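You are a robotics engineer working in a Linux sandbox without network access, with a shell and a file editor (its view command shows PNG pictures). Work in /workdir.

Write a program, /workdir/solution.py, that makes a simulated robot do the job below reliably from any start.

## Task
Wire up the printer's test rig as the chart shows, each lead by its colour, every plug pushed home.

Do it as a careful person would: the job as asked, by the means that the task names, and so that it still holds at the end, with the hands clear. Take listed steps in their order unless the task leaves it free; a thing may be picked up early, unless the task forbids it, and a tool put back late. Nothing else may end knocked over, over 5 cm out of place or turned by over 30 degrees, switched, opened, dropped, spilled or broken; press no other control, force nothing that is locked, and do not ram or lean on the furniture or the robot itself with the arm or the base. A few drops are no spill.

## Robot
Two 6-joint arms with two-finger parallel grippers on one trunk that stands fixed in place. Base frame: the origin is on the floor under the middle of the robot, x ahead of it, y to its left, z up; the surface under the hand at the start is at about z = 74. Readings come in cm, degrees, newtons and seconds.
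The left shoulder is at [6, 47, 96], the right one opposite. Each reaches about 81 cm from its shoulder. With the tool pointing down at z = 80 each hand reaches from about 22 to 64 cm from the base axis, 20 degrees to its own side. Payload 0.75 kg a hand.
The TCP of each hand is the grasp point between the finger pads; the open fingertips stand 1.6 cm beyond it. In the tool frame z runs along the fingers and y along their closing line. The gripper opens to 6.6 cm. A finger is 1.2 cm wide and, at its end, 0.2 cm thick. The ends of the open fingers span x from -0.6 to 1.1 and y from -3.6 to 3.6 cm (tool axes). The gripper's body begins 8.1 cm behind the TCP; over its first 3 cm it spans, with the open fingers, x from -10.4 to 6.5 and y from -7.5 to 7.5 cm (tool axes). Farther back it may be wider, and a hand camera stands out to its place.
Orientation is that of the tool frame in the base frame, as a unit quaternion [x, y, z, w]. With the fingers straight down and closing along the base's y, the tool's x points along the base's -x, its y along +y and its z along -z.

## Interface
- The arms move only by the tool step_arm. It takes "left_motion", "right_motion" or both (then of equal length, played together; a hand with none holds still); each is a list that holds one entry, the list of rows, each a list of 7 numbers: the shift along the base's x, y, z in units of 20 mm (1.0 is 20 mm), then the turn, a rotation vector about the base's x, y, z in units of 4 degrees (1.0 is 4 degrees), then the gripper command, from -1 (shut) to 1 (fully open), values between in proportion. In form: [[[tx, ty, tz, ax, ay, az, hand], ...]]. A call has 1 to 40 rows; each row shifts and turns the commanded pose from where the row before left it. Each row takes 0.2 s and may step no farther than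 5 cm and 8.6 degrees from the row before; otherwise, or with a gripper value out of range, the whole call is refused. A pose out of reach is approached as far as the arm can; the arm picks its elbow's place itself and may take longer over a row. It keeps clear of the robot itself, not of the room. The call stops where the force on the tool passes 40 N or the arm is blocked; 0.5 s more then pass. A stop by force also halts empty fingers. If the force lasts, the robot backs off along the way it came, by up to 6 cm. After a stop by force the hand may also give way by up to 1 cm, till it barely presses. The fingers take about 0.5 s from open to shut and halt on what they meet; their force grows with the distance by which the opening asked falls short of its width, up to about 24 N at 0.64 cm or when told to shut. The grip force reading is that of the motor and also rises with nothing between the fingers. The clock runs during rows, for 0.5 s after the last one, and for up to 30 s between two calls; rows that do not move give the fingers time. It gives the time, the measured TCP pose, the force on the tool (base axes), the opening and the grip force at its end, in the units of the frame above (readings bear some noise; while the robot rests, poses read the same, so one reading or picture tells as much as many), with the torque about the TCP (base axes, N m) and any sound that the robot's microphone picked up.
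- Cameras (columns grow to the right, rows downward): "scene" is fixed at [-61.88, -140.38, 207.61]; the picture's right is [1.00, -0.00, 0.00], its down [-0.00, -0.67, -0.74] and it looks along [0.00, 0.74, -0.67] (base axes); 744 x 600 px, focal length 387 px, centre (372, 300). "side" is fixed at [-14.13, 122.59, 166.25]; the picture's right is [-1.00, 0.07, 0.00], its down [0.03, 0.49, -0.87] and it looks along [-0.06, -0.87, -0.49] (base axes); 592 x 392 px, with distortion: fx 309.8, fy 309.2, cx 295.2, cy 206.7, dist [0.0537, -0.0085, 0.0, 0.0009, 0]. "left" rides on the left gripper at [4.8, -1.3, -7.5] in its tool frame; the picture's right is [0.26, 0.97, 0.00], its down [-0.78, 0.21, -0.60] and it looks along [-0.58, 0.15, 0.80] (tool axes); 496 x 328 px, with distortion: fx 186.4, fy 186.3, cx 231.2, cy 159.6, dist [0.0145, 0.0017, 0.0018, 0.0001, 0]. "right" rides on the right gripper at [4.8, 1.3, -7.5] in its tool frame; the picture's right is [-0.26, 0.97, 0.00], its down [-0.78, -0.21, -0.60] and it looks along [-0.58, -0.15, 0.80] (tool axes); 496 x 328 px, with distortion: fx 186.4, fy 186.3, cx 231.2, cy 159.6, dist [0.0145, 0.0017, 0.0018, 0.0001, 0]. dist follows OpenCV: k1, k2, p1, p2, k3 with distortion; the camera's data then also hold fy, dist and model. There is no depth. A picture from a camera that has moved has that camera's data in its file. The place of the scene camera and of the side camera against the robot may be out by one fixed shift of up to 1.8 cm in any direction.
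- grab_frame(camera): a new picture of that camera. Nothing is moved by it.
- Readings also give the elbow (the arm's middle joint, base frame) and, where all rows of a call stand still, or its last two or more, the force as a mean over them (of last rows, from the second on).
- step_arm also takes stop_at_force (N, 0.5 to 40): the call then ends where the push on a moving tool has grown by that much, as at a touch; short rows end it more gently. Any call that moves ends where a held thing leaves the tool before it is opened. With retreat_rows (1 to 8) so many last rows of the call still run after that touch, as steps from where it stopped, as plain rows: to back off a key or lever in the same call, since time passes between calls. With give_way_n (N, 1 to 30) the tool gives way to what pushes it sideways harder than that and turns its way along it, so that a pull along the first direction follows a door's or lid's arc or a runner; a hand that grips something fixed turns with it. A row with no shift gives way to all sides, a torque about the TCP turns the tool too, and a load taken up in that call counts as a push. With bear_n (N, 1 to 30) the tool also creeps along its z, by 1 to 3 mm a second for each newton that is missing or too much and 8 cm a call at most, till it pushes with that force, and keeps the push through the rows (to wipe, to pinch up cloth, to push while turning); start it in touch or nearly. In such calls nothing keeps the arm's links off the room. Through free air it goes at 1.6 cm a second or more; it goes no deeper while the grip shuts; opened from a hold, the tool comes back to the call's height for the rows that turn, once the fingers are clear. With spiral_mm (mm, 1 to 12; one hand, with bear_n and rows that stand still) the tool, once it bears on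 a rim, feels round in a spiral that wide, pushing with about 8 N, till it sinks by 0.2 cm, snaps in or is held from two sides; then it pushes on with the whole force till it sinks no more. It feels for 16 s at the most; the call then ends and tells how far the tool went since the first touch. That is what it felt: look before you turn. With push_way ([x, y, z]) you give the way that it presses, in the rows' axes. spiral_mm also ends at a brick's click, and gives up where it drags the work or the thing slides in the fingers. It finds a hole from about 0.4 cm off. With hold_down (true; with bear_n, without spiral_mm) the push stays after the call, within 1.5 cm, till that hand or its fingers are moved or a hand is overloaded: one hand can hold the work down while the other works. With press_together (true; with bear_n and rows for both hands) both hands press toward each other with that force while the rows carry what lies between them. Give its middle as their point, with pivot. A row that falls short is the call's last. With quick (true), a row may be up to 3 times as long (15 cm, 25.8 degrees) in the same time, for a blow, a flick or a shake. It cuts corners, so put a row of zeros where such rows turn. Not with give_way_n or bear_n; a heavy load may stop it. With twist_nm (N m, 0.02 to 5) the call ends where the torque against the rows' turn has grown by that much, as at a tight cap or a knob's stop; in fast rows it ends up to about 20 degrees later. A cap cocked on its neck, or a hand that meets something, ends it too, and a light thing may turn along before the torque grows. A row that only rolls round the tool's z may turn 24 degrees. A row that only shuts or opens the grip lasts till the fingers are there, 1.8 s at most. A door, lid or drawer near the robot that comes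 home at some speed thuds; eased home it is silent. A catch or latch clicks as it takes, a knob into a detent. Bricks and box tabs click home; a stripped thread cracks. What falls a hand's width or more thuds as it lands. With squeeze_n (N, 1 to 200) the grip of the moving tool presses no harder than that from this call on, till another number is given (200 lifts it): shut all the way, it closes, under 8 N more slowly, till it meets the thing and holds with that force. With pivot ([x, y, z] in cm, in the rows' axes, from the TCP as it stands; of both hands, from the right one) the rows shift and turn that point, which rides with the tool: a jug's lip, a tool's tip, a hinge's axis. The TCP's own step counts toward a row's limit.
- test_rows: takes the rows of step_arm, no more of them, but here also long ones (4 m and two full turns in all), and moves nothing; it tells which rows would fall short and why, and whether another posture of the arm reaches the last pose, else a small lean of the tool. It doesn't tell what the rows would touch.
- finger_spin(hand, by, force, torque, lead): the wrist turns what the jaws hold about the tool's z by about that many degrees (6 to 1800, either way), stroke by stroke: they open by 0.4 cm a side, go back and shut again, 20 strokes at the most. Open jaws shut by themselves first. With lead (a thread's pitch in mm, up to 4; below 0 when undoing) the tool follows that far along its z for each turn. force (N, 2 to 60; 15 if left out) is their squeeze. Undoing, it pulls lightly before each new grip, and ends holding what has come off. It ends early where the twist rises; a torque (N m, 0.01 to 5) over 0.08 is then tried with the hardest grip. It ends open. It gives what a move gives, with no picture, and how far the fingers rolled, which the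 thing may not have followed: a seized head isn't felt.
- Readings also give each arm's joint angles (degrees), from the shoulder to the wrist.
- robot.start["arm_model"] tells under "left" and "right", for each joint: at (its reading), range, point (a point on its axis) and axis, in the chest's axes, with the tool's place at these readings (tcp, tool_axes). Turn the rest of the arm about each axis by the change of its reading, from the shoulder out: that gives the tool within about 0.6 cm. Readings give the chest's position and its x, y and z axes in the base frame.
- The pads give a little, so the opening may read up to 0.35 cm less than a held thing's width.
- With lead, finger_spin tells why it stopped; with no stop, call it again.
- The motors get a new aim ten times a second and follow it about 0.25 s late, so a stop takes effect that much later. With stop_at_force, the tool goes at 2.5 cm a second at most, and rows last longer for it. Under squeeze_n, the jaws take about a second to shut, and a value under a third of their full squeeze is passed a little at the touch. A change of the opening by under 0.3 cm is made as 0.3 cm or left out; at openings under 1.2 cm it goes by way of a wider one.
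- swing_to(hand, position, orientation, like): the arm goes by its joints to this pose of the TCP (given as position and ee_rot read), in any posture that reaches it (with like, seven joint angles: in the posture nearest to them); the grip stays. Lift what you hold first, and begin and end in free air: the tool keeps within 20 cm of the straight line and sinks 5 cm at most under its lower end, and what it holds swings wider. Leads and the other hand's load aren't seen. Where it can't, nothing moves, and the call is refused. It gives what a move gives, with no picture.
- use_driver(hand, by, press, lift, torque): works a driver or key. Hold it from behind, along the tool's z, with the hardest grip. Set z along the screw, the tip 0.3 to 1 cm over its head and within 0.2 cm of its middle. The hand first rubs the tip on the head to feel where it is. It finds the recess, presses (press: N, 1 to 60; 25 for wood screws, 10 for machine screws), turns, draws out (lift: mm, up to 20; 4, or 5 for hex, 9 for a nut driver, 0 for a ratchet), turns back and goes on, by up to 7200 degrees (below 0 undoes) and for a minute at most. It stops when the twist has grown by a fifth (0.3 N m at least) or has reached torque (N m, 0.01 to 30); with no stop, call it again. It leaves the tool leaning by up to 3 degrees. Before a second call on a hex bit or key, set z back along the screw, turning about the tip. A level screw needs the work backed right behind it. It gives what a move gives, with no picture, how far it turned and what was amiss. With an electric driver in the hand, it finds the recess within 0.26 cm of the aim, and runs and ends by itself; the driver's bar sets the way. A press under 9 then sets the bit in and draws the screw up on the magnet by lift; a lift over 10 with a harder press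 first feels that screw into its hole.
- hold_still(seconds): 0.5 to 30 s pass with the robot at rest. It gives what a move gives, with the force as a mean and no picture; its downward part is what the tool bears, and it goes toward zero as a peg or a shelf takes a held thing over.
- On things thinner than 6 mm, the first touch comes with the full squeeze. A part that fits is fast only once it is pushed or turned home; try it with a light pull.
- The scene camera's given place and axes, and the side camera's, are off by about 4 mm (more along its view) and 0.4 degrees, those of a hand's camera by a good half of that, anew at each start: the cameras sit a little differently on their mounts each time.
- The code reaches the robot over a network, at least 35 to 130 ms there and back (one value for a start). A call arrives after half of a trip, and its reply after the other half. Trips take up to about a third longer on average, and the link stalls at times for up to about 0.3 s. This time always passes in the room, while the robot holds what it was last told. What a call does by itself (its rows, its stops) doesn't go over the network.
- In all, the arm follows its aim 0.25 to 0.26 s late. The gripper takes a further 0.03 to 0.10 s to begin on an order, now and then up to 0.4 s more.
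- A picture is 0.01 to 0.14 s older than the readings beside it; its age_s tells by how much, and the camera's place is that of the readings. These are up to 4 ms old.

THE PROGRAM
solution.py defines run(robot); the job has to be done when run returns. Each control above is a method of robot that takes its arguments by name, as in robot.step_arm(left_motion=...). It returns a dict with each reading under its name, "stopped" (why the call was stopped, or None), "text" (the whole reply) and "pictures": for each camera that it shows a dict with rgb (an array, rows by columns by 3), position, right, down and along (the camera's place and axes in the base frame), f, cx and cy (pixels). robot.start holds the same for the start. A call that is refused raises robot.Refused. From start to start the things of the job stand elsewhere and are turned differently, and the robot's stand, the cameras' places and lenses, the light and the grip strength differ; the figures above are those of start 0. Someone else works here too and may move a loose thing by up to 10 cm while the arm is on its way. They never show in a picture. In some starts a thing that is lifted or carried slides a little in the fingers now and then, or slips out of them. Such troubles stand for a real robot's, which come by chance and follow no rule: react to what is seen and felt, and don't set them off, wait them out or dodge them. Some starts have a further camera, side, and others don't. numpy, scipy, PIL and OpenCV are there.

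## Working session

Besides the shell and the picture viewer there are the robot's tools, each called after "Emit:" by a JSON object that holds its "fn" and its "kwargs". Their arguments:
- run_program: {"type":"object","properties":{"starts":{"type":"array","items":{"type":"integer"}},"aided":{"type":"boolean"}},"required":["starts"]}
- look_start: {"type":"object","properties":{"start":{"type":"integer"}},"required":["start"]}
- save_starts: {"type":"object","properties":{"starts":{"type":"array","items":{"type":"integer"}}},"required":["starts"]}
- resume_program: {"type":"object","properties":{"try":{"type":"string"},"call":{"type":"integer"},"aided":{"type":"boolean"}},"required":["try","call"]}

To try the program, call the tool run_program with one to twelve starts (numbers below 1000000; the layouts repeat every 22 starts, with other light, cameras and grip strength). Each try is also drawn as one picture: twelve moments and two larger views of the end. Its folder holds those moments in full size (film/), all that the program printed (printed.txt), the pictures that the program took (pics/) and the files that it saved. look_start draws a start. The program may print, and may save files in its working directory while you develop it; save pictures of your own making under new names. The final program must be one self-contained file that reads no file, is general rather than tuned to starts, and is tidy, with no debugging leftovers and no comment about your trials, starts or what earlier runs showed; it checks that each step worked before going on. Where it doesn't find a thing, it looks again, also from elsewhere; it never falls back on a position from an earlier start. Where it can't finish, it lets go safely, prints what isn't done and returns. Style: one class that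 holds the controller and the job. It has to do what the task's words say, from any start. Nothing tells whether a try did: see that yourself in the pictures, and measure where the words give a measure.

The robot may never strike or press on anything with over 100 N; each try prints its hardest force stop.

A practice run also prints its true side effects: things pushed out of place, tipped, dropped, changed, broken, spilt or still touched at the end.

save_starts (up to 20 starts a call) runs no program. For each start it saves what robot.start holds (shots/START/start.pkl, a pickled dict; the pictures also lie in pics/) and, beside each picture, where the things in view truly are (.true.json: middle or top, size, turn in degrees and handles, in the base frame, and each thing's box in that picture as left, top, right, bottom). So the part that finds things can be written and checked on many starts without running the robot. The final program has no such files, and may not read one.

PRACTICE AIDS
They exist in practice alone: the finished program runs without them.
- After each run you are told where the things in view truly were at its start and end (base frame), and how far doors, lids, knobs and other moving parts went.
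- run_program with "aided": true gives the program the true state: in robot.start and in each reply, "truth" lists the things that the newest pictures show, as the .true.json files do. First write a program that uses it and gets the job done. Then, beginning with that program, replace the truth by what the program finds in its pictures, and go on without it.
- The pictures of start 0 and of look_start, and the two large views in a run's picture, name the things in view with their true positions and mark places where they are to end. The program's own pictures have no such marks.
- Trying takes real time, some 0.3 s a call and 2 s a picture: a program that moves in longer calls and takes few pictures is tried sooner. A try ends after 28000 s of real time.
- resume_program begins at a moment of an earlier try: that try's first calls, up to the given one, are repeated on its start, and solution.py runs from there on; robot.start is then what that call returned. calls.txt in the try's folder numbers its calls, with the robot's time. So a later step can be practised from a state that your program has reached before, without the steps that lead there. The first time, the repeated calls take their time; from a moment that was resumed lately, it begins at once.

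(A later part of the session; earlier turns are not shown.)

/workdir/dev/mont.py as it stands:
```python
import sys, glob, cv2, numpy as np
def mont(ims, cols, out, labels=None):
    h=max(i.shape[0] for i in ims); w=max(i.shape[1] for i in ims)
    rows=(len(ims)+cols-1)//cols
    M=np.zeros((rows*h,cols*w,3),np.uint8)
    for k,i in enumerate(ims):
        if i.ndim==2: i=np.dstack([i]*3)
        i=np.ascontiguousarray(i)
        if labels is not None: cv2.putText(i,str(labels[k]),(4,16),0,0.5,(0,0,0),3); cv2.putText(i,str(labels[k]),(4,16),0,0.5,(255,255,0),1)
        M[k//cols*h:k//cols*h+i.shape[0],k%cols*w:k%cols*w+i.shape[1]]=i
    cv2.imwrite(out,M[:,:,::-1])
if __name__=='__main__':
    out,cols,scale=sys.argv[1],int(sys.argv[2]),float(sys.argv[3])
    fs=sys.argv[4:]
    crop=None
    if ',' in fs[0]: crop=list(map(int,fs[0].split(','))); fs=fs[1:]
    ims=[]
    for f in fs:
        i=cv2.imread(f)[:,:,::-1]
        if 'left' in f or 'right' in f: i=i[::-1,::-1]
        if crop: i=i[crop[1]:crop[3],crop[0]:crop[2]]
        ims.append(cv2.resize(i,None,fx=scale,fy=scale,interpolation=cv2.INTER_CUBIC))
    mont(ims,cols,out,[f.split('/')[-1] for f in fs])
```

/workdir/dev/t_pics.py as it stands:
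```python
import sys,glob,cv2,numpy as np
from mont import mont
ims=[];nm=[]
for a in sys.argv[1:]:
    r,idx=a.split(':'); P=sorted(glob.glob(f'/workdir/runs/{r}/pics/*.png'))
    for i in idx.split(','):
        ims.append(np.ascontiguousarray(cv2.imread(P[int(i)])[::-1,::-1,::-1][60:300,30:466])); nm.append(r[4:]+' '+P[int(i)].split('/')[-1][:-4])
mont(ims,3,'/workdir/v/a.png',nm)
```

View /workdir/v/a.png

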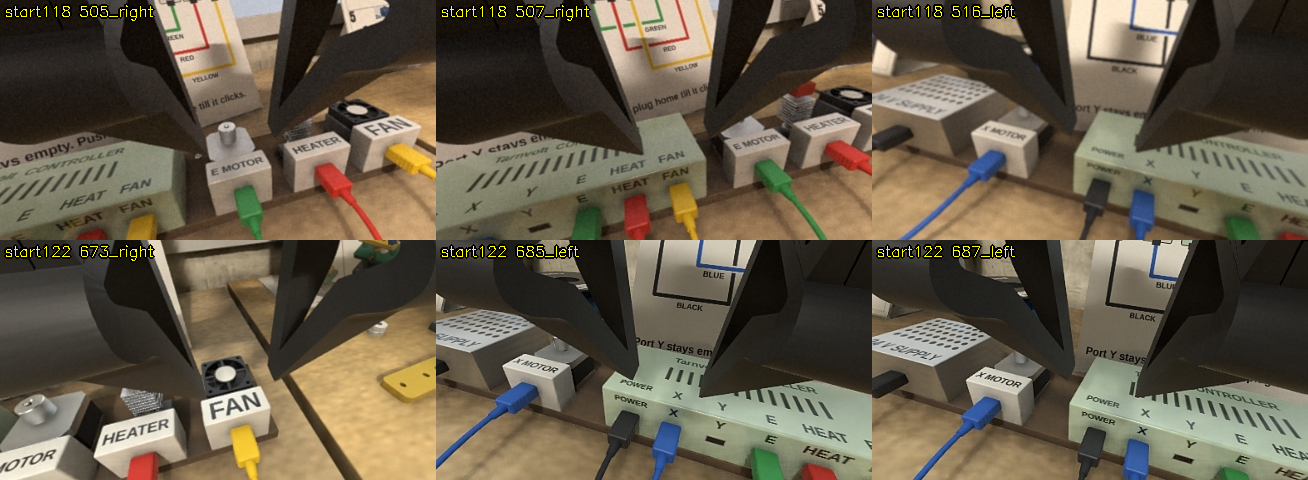

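Emit:
{"fn": "run_program", "kwargs": {"starts": [4402,8804,13205,22006,44009,66011,110017,220019,440020,660021,880000,990013]}}

```text
start 4402: the program ran to its end; ended at 884 s after 596 calls; force stops 0; side effects: none; picture: runs/027_start4402/film.png
truly, at the start (base frame, cm): black lead middle [28.9, 22.6, 74.3]; black plug middle [40.8, 23.0, 74.6], turned -100.0 degrees; black plug middle [39.9, 18.1, 74.6], turned -100.0 degrees; blue lead middle [29.9, 32.5, 74.3]; blue plug middle [40.4, 38.0, 74.6], turned -75.0 degrees; blue plug middle [41.8, 33.2, 74.6], turned -75.0 degrees; green lead middle [27.2, -1.8, 74.3]; green plug middle [38.9, -2.3, 74.6], turned -104.0 degrees; green plug middle [37.8, -7.4, 74.6], turned -107.0 degrees; red lead middle [29.9, -11.4, 74.3]; red plug middle [41.4, -15.2, 74.6], turned -120.0 degrees; red plug middle [38.9, -19.5, 74.6], turned -120.0 degrees; yellow lead middle [29.3, 2.3, 74.4]; yellow plug middle [39.5, 8.6, 74.6], turned -71.0 degrees; yellow plug middle [41.3, 4.0, 74.6], turned -70.0 degrees; thumb nut middle [36.5, 52.0, 74.5], turned -90.0 degrees
truly, at the end (base frame, cm): black lead middle [36.7, 25.2, 75.7]; black plug middle [47.3, 35.0, 77.4], turned -90.0 degrees; black plug middle [47.3, 15.5, 77.4], turned -90.0 degrees; blue lead middle [36.0, 18.7, 75.8]; blue plug middle [47.3, 25.0, 77.4], turned -90.0 degrees; blue plug middle [47.3, 12.1, 77.4], turned -90.0 degrees; green lead middle [36.2, -2.2, 75.6]; green plug middle [47.3, 5.3, 77.4], turned -90.0 degrees; green plug middle [47.2, -9.0, 77.4], turned -90.0 degrees; red lead middle [36.5, -7.0, 75.7]; red plug middle [47.4, 1.9, 77.4], turned -89.0 degrees; red plug middle [47.4, -16.0, 77.4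], turned -90.0 degrees; yellow lead middle [37.1, -12.1, 75.8]; yellow plug middle [47.5, -1.5, 77.4], turned -90.0 degrees; yellow plug middle [47.4, -23.0, 77.4], turned -90.0 degrees; star nut middle [40.5, -41.5, 74.6], turned -70.0 degrees
All leads are plugged in.

start 8804: the program ran to its end; ended at 658 s after 502 calls; force stops 0; side effects: none; picture: runs/027_start8804/film.png
truly, at the start (base frame, cm): black lead middle [36.4, 20.9, 74.4]; black plug middle [48.4, 20.7, 74.6], turned -101.0 degrees; black plug middle [47.0, 15.9, 74.6], turned -101.0 degrees; blue lead middle [37.9, 25.2, 74.4]; blue plug middle [46.6, 33.4, 74.6], turned -60.0 degrees; blue plug middle [49.2, 29.0, 74.6], turned -58.0 degrees; green lead middle [38.2, -9.1, 74.3]; green plug middle [48.6, -7.4, 74.6], turned -73.0 degrees; green plug middle [50.1, -12.2, 74.6], turned -73.0 degrees; red lead middle [27.1, -12.0, 74.3]; red plug middle [39.1, -12.1, 74.6], turned -102.0 degrees; red plug middle [38.1, -17.0, 74.6], turned -103.0 degrees; yellow lead middle [38.8, 4.6, 74.3]; yellow plug middle [50.5, 7.6, 74.6], turned -87.0 degrees; yellow plug middle [50.7, 2.6, 74.6], turned -88.0 degrees
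truly, at the end (base frame, cm): black lead middle [41.7, 25.2, 75.8]; black plug middle [52.2, 35.0, 77.4], turned -89.0 degrees; blue lead middle [41.0, 18.6, 75.8]; blue plug middle [52.3, 25.0, 77.4], turned -90.0 degrees; green lead middle [42.0, -2.0, 75.8]; green plug middle [52.2, 5.3, 77.4], turned -89.0 degrees; green plug middle [52.3, -9.0, 77.4], turned -90.0 degrees; red lead middle [41.5, -6.9, 76.0]; red plug middle [52.4, 1.9, 77.4], turned -90.0 degrees; red plug middle [52.5, -16.0, 77.4], turned -90.0 degrees; yellow lead middle [43.0, -9.7, 76.0]; yellow plug middle [52.5, -1.5, 77.4], turned -90.0 degrees; yellow plug middle [52.5, -23.0, 77.4], turned -90.0 degrees; star nut middle [45.5, -41.5, 74.6], turned -70.0 degrees; star nut middle [45.5, -48.0, 74.6], turned -90.0 degrees; hot end fan middle [53.0, 53.5, 74.5], turned -105.0 degrees
All leads are plugged in.

start 13205: the program ran to its end; ended at 689 s after 525 calls; force stops 0; side effects: none; picture: runs/027_start13205/film.png
truly, at the start (base frame, cm): black lead middle [35.3, 9.2, 74.3]; black plug middle [44.2, 17.1, 74.6], turned -61.0 degrees; black plug middle [46.7, 12.7, 74.6], turned -61.0 degrees; blue lead middle [36.0, 36.4, 74.3]; blue plug middle [46.9, 31.6, 74.6], turned -125.0 degrees; blue plug middle [44.0, 27.6, 74.6], turned -126.0 degrees; green lead middle [32.8, -7.8, 74.3]; green plug middle [44.4, -5.1, 74.6], turned -89.0 degrees; green plug middle [44.5, -10.1, 74.6], turned -89.0 degrees; red lead middle [35.8, -20.4, 74.3]; red plug middle [47.7, -22.2, 74.6], turned -111.0 degrees; red plug middle [46.0, -26.9, 74.6], turned -111.0 degrees; yellow lead middle [34.4, 0.2, 74.3]; yellow plug middle [45.2, 5.5, 74.6], turned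 -76.0 degrees; yellow plug middle [46.4, 0.6, 74.6], turned -76.0 degrees; star nut middle [45.5, -46.5, 74.6], turned -70.0 degrees
truly, at the end (base frame, cm): black lead middle [41.8, 19.2, 75.8]; black plug middle [52.3, 30.0, 77.4], turned -89.0 degrees; black plug middle [52.3, 10.5, 77.4], turned -90.0 degrees; blue lead middle [41.3, 15.0, 75.9]; blue plug middle [52.3, 20.0, 77.4], turned -90.0 degrees; blue plug middle [52.2, 7.1, 77.4], turned -90.0 degrees; green lead middle [41.2, -6.9, 75.6]; green plug middle [52.3, 0.3, 77.4], turned -90.0 degrees; green plug middle [52.2, -14.0, 77.4], turned -90.0 degrees; red lead middle [41.8, -13.5, 75.7]; red plug middle [52.4, -3.1, 77.4], turned -90.0 degrees; red plug middle [52.4, -21.0, 77.4], turned -90.0 degrees; yellow lead middle [42.2, -16.3, 75.9]; yellow plug middle [52.4, -6.5, 77.4], turned -90.0 degrees; yellow plug middle [52.4, -28.0, 77.4], turned -90.0 degrees; thumb nut middle [41.5, 47.0, 74.5], turned -90.0 degrees
All leads are plugged in.

start 22006: the program ran to its end; ended at 1073 s after 735 calls; force stops 0; side effects: none; picture: runs/027_start22006/film.png
truly, at the start (base frame, cm): black lead middle [28.9, 19.3, 74.4]; black plug middle [40.1, 14.5, 74.6], turned -126.0 degrees; black plug middle [36.6, 10.4, 74.6], turned -124.0 degrees; blue lead middle [25.9, 32.4, 74.3]; blue plug middle [36.8, 27.7, 74.6], turned -126.0 degrees; blue plug middle [33.9, 23.6, 74.6], turned -126.0 degrees; green lead middle [38.8, -3.0, 74.3]; green plug middle [49.1, 2.9, 74.6], turned -72.0 degrees; green plug middle [50.7, -1.9, 74.6], turned -72.0 degrees; red lead middle [30.7, -14.0, 74.3]; red plug middle [41.5, -19.5, 74.6], turned -129.0 degrees; red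 plug middle [38.4, -23.3, 74.6], turned -129.0 degrees; yellow lead middle [33.1, 11.3, 74.3]; yellow plug middle [44.6, 8.5, 74.6], turned -120.0 degrees; yellow plug middle [42.7, 3.8, 74.6], turned -117.0 degrees; star nut middle [45.5, -46.5, 74.6], turned -70.0 degrees
truly, at the end (base frame, cm): black lead middle [41.7, 20.3, 75.8]; black plug middle [52.3, 30.0, 77.4], turned -90.0 degrees; black plug middle [52.2, 10.5, 77.4], turned -91.0 degrees; blue lead middle [41.0, 13.5, 75.8]; blue plug middle [52.3, 20.0, 77.4], turned -90.0 degrees; blue plug middle [52.3, 7.2, 77.4], turned -90.0 degrees; green lead middle [41.1, -6.9, 75.8]; green plug middle [52.2, 0.3, 77.4], turned -90.0 degrees; green plug middle [52.3, -14.0, 77.4], turned -90.0 degrees; red lead middle [41.5, -12.0, 76.0]; red plug middle [52.4, -3.1, 77.4], turned -90.0 degrees; red plug middle [52.5, -21.0, 77.4], turned -90.0 degrees; yellow lead middle [42.1, -17.2, 75.7]; yellow plug middle [52.5, -6.5, 77.4], turned -90.0 degrees; yellow plug middle [52.5, -28.0, 77.4], turned -90.0 degrees; thumb nut middle [41.5, 47.0, 74.5], turned -90.0 degrees
Setback: the fingers came down on something.
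Setback: the fingers missed the yellow plug.
Setback: a move was stopped (stopped in row 5 (right hand): the held thing left the tool; the commanded pose is now the measured one).
All leads are plugged in.

start 44009: the program ran to its end; ended at 731 s after 554 calls; force stops 0; side effects: none; picture: runs/027_start44009/film.png
truly, at the start (base frame, cm): black lead middle [32.5, 24.4, 74.3]; black plug middle [44.2, 25.7, 74.6], turned -95.0 degrees; black plug middle [44.0, 21.5, 74.6], turned -93.0 degrees; blue lead middle [35.2, 28.0, 74.4]; blue plug middle [43.8, 35.4, 74.6], turned -67.0 degrees; blue plug middle [47.1, 31.3, 74.6], turned -64.0 degrees; green lead middle [26.3, 0.0, 74.3]; green plug middle [38.2, 1.3, 74.6], turned -96.0 degrees; green plug middle [37.7, -3.7, 74.6], turned -96.0 degrees; red lead middle [36.0, -18.3, 74.3]; red plug middle [46.6, -12.6, 74.6], turned -74.0 degrees; red plug middle [48.0, -17.4, 74.6], turned -74.0 degrees; yellow lead middle [33.8, 7.3, 74.3]; yellow plug middle [45.7, 9.4, 74.6], turned -92.0 degrees; yellow plug middle [45.5, 4.4, 74.6], turned -92.0 degrees; thumb nut middle [41.5, 52.0, 74.5], turned -90.0 degrees
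truly, at the end (base frame, cm): black lead middle [41.7, 25.2, 75.8]; black plug middle [52.3, 35.0, 77.4], turned -90.0 degrees; black plug middle [52.2, 15.5, 77.4], turned -90.0 degrees; blue lead middle [41.0, 18.5, 75.8]; blue plug middle [52.2, 25.0, 77.4], turned -90.0 degrees; blue plug middle [52.2, 12.1, 77.4], turned -90.0 degrees; green lead middle [41.1, -1.9, 75.8]; green plug middle [52.2, 5.3, 77.4], turned -90.0 degrees; green plug middle [52.3, -9.0, 77.4], turned -90.0 degrees; red lead middle [41.5, -7.0, 76.0]; red plug middle [52.4, 1.9, 77.4], turned -90.0 degrees; red plug middle [52.5, -16.0, 77.4], turned -90.0 degrees; yellow lead middle [42.1, -12.3, 75.7]; yellow plug middle [52.4, -1.5, 77.4], turned -89.0 degrees; yellow plug middle [52.5, -23.0, 77.4], turned -90.0 degrees; star nut middle [45.5, -41.5, 74.6], turned -70.0 degrees
All leads are plugged in.

start 66011: the program ran to its end; ended at 670 s after 512 calls; force stops 0; side effects: none; picture: runs/027_start66011/film.png
truly, at the start (base frame, cm): black lead middle [33.3, 16.7, 74.3]; black plug middle [41.5, 25.4, 74.6], turned -55.0 degrees; black plug middle [44.3, 21.3, 74.6], turned -56.0 degrees; blue lead middle [39.5, 27.6, 74.2]; blue plug middle [48.8, 27.2, 74.6], turned -73.0 degrees; blue plug middle [50.3, 22.4, 74.6], turned -73.0 degrees; green lead middle [38.6, -4.2, 74.4]; green plug middle [50.5, -5.2, 74.6], turned -106.0 degrees; green plug middle [49.0, -10.0, 74.6], turned -107.0 degrees; red lead middle [32.3, -19.3, 74.3]; red plug middle [42.8, -13.4, 74.6], turned -73.0 degrees; red plug middle [44.3, -18.2, 74.6], turned -73.0 degrees; yellow lead middle [32.4, 1.8, 74.4]; yellow plug middle [43.3, 7.0, 74.6], turned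 -72.0 degrees; yellow plug middle [43.3, 5.2, 74.6], turned -60.0 degrees
truly, at the end (base frame, cm): black lead middle [41.7, 25.4, 75.9]; black plug middle [52.3, 35.0, 77.4], turned -90.0 degrees; black plug middle [52.3, 15.5, 77.4], turned -90.0 degrees; blue lead middle [42.1, 21.3, 75.8]; blue plug middle [52.3, 25.0, 77.4], turned -90.0 degrees; blue plug middle [52.2, 12.1, 77.4], turned -90.0 degrees; green lead middle [43.2, -4.1, 76.1]; green plug middle [52.3, 5.3, 77.4], turned 90.0 degrees; green plug middle [52.2, -9.0, 77.4], turned 90.0 degrees; red lead middle [42.1, -6.4, 75.9]; red plug middle [52.4, 1.9, 77.4], turned -90.0 degrees; red plug middle [52.4, -16.0, 77.4], turned -90.0 degrees; yellow lead middle [42.8, -9.9, 76.1]; yellow plug middle [52.4, -1.5, 77.4], turned -90.0 degrees; yellow plug middle [52.4, -23.0, 77.4], turned -90.0 degrees; star nut middle [45.5, -41.5, 74.6], turned -70.0 degrees
All leads are plugged in.

start 110017: the program ran to its end; ended at 625 s after 471 calls; force stops 0; side effects: none; picture: runs/027_start110017/film.png
truly, at the start (base frame, cm): black lead middle [32.8, 8.2, 74.3]; black plug middle [42.0, 15.8, 74.6], turned -63.0 degrees; black plug middle [44.3, 11.4, 74.6], turned -63.0 degrees; blue lead middle [39.0, 19.9, 74.3]; blue plug middle [50.6, 20.1, 74.6], turned -94.0 degrees; blue plug middle [50.2, 15.1, 74.6], turned -94.0 degrees; green lead middle [31.2, -7.2, 74.3]; green plug middle [43.1, -6.4, 74.6], turned -98.0 degrees; green plug middle [42.4, -11.3, 74.6], turned -98.0 degrees; red lead middle [37.7, -21.3, 74.3]; red plug middle [49.7, -22.9, 74.6], turned -109.0 degrees; red plug middle [48.0, -27.6, 74.6], turned -110.0 degrees; yellow lead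 middle [37.2, 0.9, 74.3]; yellow plug middle [47.8, 6.7, 74.6], turned -73.0 degrees; yellow plug middle [49.2, 1.9, 74.6], turned -73.0 degrees
truly, at the end (base frame, cm): black lead middle [41.7, 20.1, 75.8]; black plug middle [52.2, 30.0, 77.3], turned -89.0 degrees; black plug middle [52.3, 10.5, 77.4], turned -90.0 degrees; blue lead middle [41.2, 14.7, 75.7]; blue plug middle [52.3, 20.0, 77.4], turned -90.0 degrees; blue plug middle [52.2, 7.1, 77.4], turned -90.0 degrees; green lead middle [41.2, -6.8, 75.6]; green plug middle [52.2, 0.3, 77.4], turned -91.0 degrees; green plug middle [52.3, -14.0, 77.4], turned -90.0 degrees; red lead middle [41.8, -13.5, 75.7]; red plug middle [52.5, -3.1, 77.4], turned -90.0 degrees; red plug middle [52.5, -21.0, 77.4], turned -90.0 degrees; yellow lead middle [42.2, -16.3, 75.9]; yellow plug middle [52.5, -6.5, 77.4], turned -90.0 degrees; yellow plug middle [52.5, -28.0, 77.4], turned -90.0 degrees; thumb nut middle [41.5, 47.0, 74.5], turned -90.0 degrees
All leads are plugged in.

start 220019: the program ran to its end; ended at 611 s after 472 calls; force stops 0; side effects: none; picture: runs/027_start220019/film.png
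truly, at the start (base frame, cm): black lead middle [26.8, 8.6, 74.4]; black plug middle [38.6, 6.9, 74.6], turned -110.0 degrees; black plug middle [36.9, 2.3, 74.6], turned -111.0 degrees; blue lead middle [40.0, 30.5, 74.3]; blue plug middle [50.8, 25.5, 74.6], turned -127.0 degrees; blue plug middle [47.8, 21.5, 74.6], turned -127.0 degrees; green lead middle [33.9, -9.9, 75.6]; green plug middle [44.9, -5.9, 74.8], turned -159.0 degrees; green plug middle [45.4, -9.2, 74.8], turned -90.0 degrees; red lead middle [32.7, -13.9, 74.4]; red plug middle [44.2, -17.6, 74.6], turned -119.0 degrees; red plug middle [41.9, -21.7, 74.6], turned -118.0 degrees; yellow lead middle [34.5, 8.1, 74.3]; yellow plug middle [46.3, 5.6, 74.6], turned -114.0 degrees; yellow plug middle [44.3, 1.0, 74.6], turned -114.0 degrees; thumb nut middle [41.5, 47.0, 74.5], turned -90.0 degrees
truly, at the end (base frame, cm): black lead middle [41.8, 19.1, 76.1]; black plug middle [52.3, 30.0, 77.4], turned -89.0 degrees; black plug middle [52.3, 10.5, 77.4], turned -90.0 degrees; blue lead middle [41.3, 14.8, 75.8]; blue plug middle [52.3, 20.0, 77.4], turned -90.0 degrees; blue plug middle [52.3, 7.1, 77.4], turned -90.0 degrees; green lead middle [41.1, -7.1, 75.7]; green plug middle [52.2, 0.2, 77.4], turned -88.0 degrees; green plug middle [52.3, -14.0, 77.4], turned -90.0 degrees; red lead middle [41.5, -12.0, 75.7]; red plug middle [52.4, -3.1, 77.4], turned -90.0 degrees; red plug middle [52.4, -21.0, 77.4], turned -90.0 degrees; yellow lead middle [42.0, -17.2, 76.1]; yellow plug middle [52.4, -6.5, 77.4], turned -90.0 degrees; yellow plug middle [52.4, -28.0, 77.4], turned -90.0 degrees; thumb nut middle [41.5, 47.0, 74.5], turned -90.0 degrees
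All leads are plugged in.

start 440020: the program ran to its end; ended at 721 s after 550 calls; force stops 0; side effects: none; picture: runs/027_start440020/film.png
truly, at the start (base frame, cm): black lead middle [34.2, 13.1, 74.3]; black plug middle [45.6, 16.5, 74.6], turned -86.0 degrees; black plug middle [46.0, 11.5, 74.6], turned -86.0 degrees; blue lead middle [26.8, 29.9, 74.3]; blue plug middle [38.6, 28.6, 74.6], turned -108.0 degrees; blue plug middle [37.0, 23.9, 74.6], turned -108.0 degrees; green lead middle [39.3, -14.3, 74.3]; green plug middle [49.3, -13.9, 74.6], turned -75.0 degrees; green plug middle [50.6, -18.7, 74.6], turned -75.0 degrees; red lead middle [29.9, -24.1, 74.3]; red plug middle [39.7, -16.9, 74.6], turned -66.0 degrees; red plug middle [41.7, -21.5, 74.6], turned -66.0 degrees; yellow lead middle [33.0, -1.5, 74.3]; yellow plug middle [42.8, 5.5, 74.6], turned -67.0 degrees; yellow plug middle [44.8, 0.9, 74.6], turned -67.0 degrees; thumb nut middle [41.5, 47.0, 74.5], turned -90.0 degrees
truly, at the end (base frame, cm): black lead middle [41.7, 20.3, 75.7]; black plug middle [52.3, 30.0, 77.4], turned -90.0 degrees; black plug middle [52.3, 10.5, 77.4], turned -91.0 degrees; blue lead middle [41.0, 13.5, 75.8]; blue plug middle [52.2, 20.1, 77.4], turned -90.0 degrees; blue plug middle [52.2, 7.2, 77.4], turned -90.0 degrees; green lead middle [41.9, -4.6, 75.9]; green plug middle [52.3, 0.3, 77.4], turned -90.0 degrees; green plug middle [52.2, -14.0, 77.4], turned -90.0 degrees; red lead middle [41.9, -13.2, 75.8]; red plug middle [52.5, -3.1, 77.4], turned -90.0 degrees; red plug middle [52.5, -21.0, 77.4], turned -90.0 degrees; yellow lead middle [42.1, -16.6, 75.7]; yellow plug middle [52.5, -6.5, 77.4], turned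 -90.0 degrees; yellow plug middle [52.5, -28.0, 77.4], turned -90.0 degrees; thumb nut middle [41.5, 47.0, 74.5], turned -90.0 degrees
All leads are plugged in.

start 660021: the program ran to its end; ended at 656 s after 516 calls; force stops 0; side effects: none; picture: runs/027_start660021/film.png
truly, at the start (base frame, cm): black lead middle [32.2, 8.3, 74.3]; black plug middle [42.3, 14.7, 74.6], turned -70.0 degrees; black plug middle [44.0, 10.0, 74.6], turned -70.0 degrees; blue lead middle [35.6, 30.5, 74.3]; blue plug middle [47.3, 27.9, 74.6], turned -115.0 degrees; blue plug middle [45.2, 23.4, 74.6], turned -115.0 degrees; green lead middle [36.1, -11.1, 74.3]; green plug middle [47.8, -13.3, 74.6], turned -113.0 degrees; green plug middle [45.8, -17.9, 74.6], turned -113.0 degrees; red lead middle [38.4, -27.3, 74.3]; red plug middle [49.8, -23.5, 74.6], turned -84.0 degrees; red plug middle [50.4, -28.4, 74.6], turned -84.0 degrees; yellow lead middle [32.6, -0.1, 74.3]; yellow plug middle [44.4, 2.1, 74.6], turned -91.0 degrees; yellow plug middle [44.3, -2.9, 74.6], turned -91.0 degrees; star nut middle [45.5, -46.5, 74.6], turned -70.0 degrees
truly, at the end (base frame, cm): black lead middle [41.8, 19.2, 75.7]; black plug middle [52.2, 30.0, 77.3], turned -90.0 degrees; blue lead middle [41.3, 14.9, 75.9]; blue plug middle [52.3, 20.0, 77.4], turned -90.0 degrees; green lead middle [41.7, -8.6, 76.0]; green plug middle [52.2, 0.2, 77.4], turned -88.0 degrees; green plug middle [52.2, -14.0, 77.4], turned -90.0 degrees; red lead middle [41.5, -11.9, 76.0]; red plug middle [52.5, -3.1, 77.4], turned -90.0 degrees; red plug middle [52.5, -21.0, 77.4], turned -90.0 degrees; yellow lead middle [42.5, -15.3, 76.3]; yellow plug middle [52.4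, -6.5, 77.4], turned -90.0 degrees; yellow plug middle [52.4, -28.0, 77.4], turned -90.0 degrees; star nut middle [45.5, -46.5, 74.6], turned -70.0 degrees; hot end fan middle [53.0, 48.5, 74.5], turned -105.0 degrees; star nut middle [45.5, -53.0, 74.6], turned -90.0 degrees
All leads are plugged in.

start 880000: the program ran to its end; ended at 986 s after 690 calls; force stops 2, the hardest at 40 N; side effects: none; picture: runs/027_start880000/film.png
truly, at the start (base frame, cm): black lead middle [37.4, 6.6, 74.3]; black plug middle [46.2, 14.7, 74.6], turned -59.0 degrees; black plug middle [48.7, 10.4, 74.6], turned -59.0 degrees; blue lead middle [38.7, 31.0, 74.3]; blue plug middle [49.7, 35.7, 74.6], turned -79.0 degrees; blue plug middle [50.6, 30.8, 74.6], turned -79.0 degrees; green lead middle [31.6, -5.3, 74.4]; green plug middle [42.9, -8.9, 74.6], turned -121.0 degrees; green plug middle [40.3, -13.4, 74.6], turned -121.0 degrees; red lead middle [36.8, -30.5, 74.3]; red plug middle [48.1, -26.2, 74.6], turned -81.0 degrees; red plug middle [48.8, -31.1, 74.6], turned -81.0 degrees; yellow lead middle [34.6, -7.1, 74.4]; yellow plug middle [43.2, 1.2, 74.6], turned -60.0 degrees; yellow plug middle [46.0, -3.0, 74.6], turned -58.0 degrees; star nut middle [45.5, -46.5, 74.6], turned -70.0 degrees
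truly, at the end (base frame, cm): black lead middle [41.7, 20.2, 75.7]; black plug middle [52.3, 30.0, 77.4], turned -90.0 degrees; black plug middle [52.3, 10.5, 77.4], turned -90.0 degrees; blue lead middle [41.0, 13.7, 75.7]; blue plug middle [52.2, 20.0, 77.4], turned -90.0 degrees; blue plug middle [52.2, 7.1, 77.4], turned -90.0 degrees; green lead middle [41.2, -7.2, 75.7]; green plug middle [52.2, 0.4, 77.4], turned -90.0 degrees; green plug middle [52.3, -14.0, 77.4], turned -90.0 degrees; red lead middle [41.5, -11.9, 75.7]; red plug middle [52.4, -3.0, 77.4], turned -92.0 degrees; red plug middle [52.5, -21.0, 77.4], turned -90.0 degrees; yellow lead middle [42.1, -17.2, 75.8]; yellow plug middle [52.5, -6.5, 77.4], turned -90.0 degrees; yellow plug middle [52.5, -28.0, 77.4], turned -90.0 degrees; thumb nut middle [41.5, 47.0, 74.5], turned -90.0 degrees
All leads are plugged in.

start 990013: the program ran to its end; ended at 988 s after 722 calls; force stops 0; side effects: none; picture: runs/027_start990013/film.png
truly, at the start (base frame, cm): black lead middle [27.1, 7.8, 74.4]; black plug middle [38.0, 13.4, 74.6], turned -74.0 degrees; black plug middle [38.7, 8.3, 74.6], turned -72.0 degrees; blue lead middle [36.5, 32.6, 74.3]; blue plug middle [48.4, 33.1, 74.6], turned -100.0 degrees; blue plug middle [47.6, 28.1, 74.6], turned -100.0 degrees; green lead middle [32.3, 0.0, 74.5]; green plug middle [43.2, -5.2, 74.6], turned -129.0 degrees; green plug middle [39.8, -9.0, 74.6], turned -126.0 degrees; red lead middle [34.7, -22.5, 74.3]; red plug middle [46.5, -25.0, 74.6], turned -114.0 degrees; red plug middle [44.5, -29.6, 74.6], turned -114.0 degrees; yellow lead middle [35.9, 0.2, 74.4]; yellow plug middle [46.2, 6.4, 74.6], turned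 -72.0 degrees; yellow plug middle [47.9, 1.8, 74.6], turned -70.0 degrees; thumb nut middle [41.5, 47.0, 74.5], turned -90.0 degrees
truly, at the end (base frame, cm): black lead middle [41.9, 19.3, 75.8]; black plug middle [52.3, 30.0, 77.4], turned -90.0 degrees; black plug middle [52.3, 10.5, 77.4], turned -90.0 degrees; blue lead middle [41.3, 15.3, 75.8]; blue plug middle [52.2, 20.1, 77.4], turned -90.0 degrees; blue plug middle [52.2, 7.2, 77.4], turned -90.0 degrees; green lead middle [41.2, -7.1, 75.7]; green plug middle [52.2, 0.4, 77.4], turned -90.0 degrees; green plug middle [52.3, -14.0, 77.4], turned -90.0 degrees; red lead middle [41.5, -12.0, 75.8]; red plug middle [52.5, -3.1, 77.4], turned -90.0 degrees; red plug middle [52.5, -21.0, 77.4], turned -90.0 degrees; yellow lead middle [42.0, -17.3, 76.0]; yellow plug middle [52.5, -6.5, 77.4], turned -90.0 degrees; yellow plug middle [52.5, -28.0, 77.4], turned -90.0 degrees; thumb nut middle [41.5, 47.0, 74.5], turned -90.0 degrees
Setback: a move was stopped (stopped in row 4 (right hand): the held thing left the tool; the commanded pose is now the measured one).
All leads are plugged in.
```

```bash
cd /workdir; cmp solution.py runs/027_start8804/solution.py && cmp solution.py runs/026_start110/solution.py && echo same; grep -n -i -B3 -A2 -E "stop|limit" runs/027_start880000/calls.txt | cut -c1-200 | head -24; grep -il thud runs/02[67]_*/calls.txt; head -3 runs/027_start880000/calls.txt | cut -c1-200; cd dev; python3 t_pics.py 027_start8804:-4 027_start660021:-4 027_start66011:-8,-5 027_start880000:-6 027_start220019:-5
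```

```text
same
1 2.2 s step_arm
2 2.3 s grab_frame
3 2.5 s grab_frame
```

View /workdir/v/a.png

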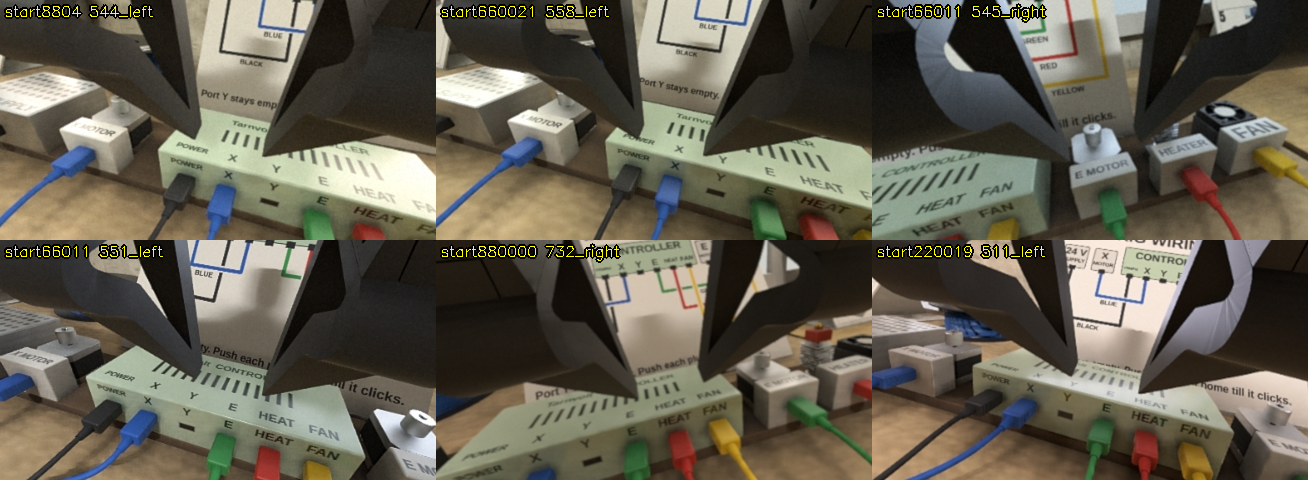

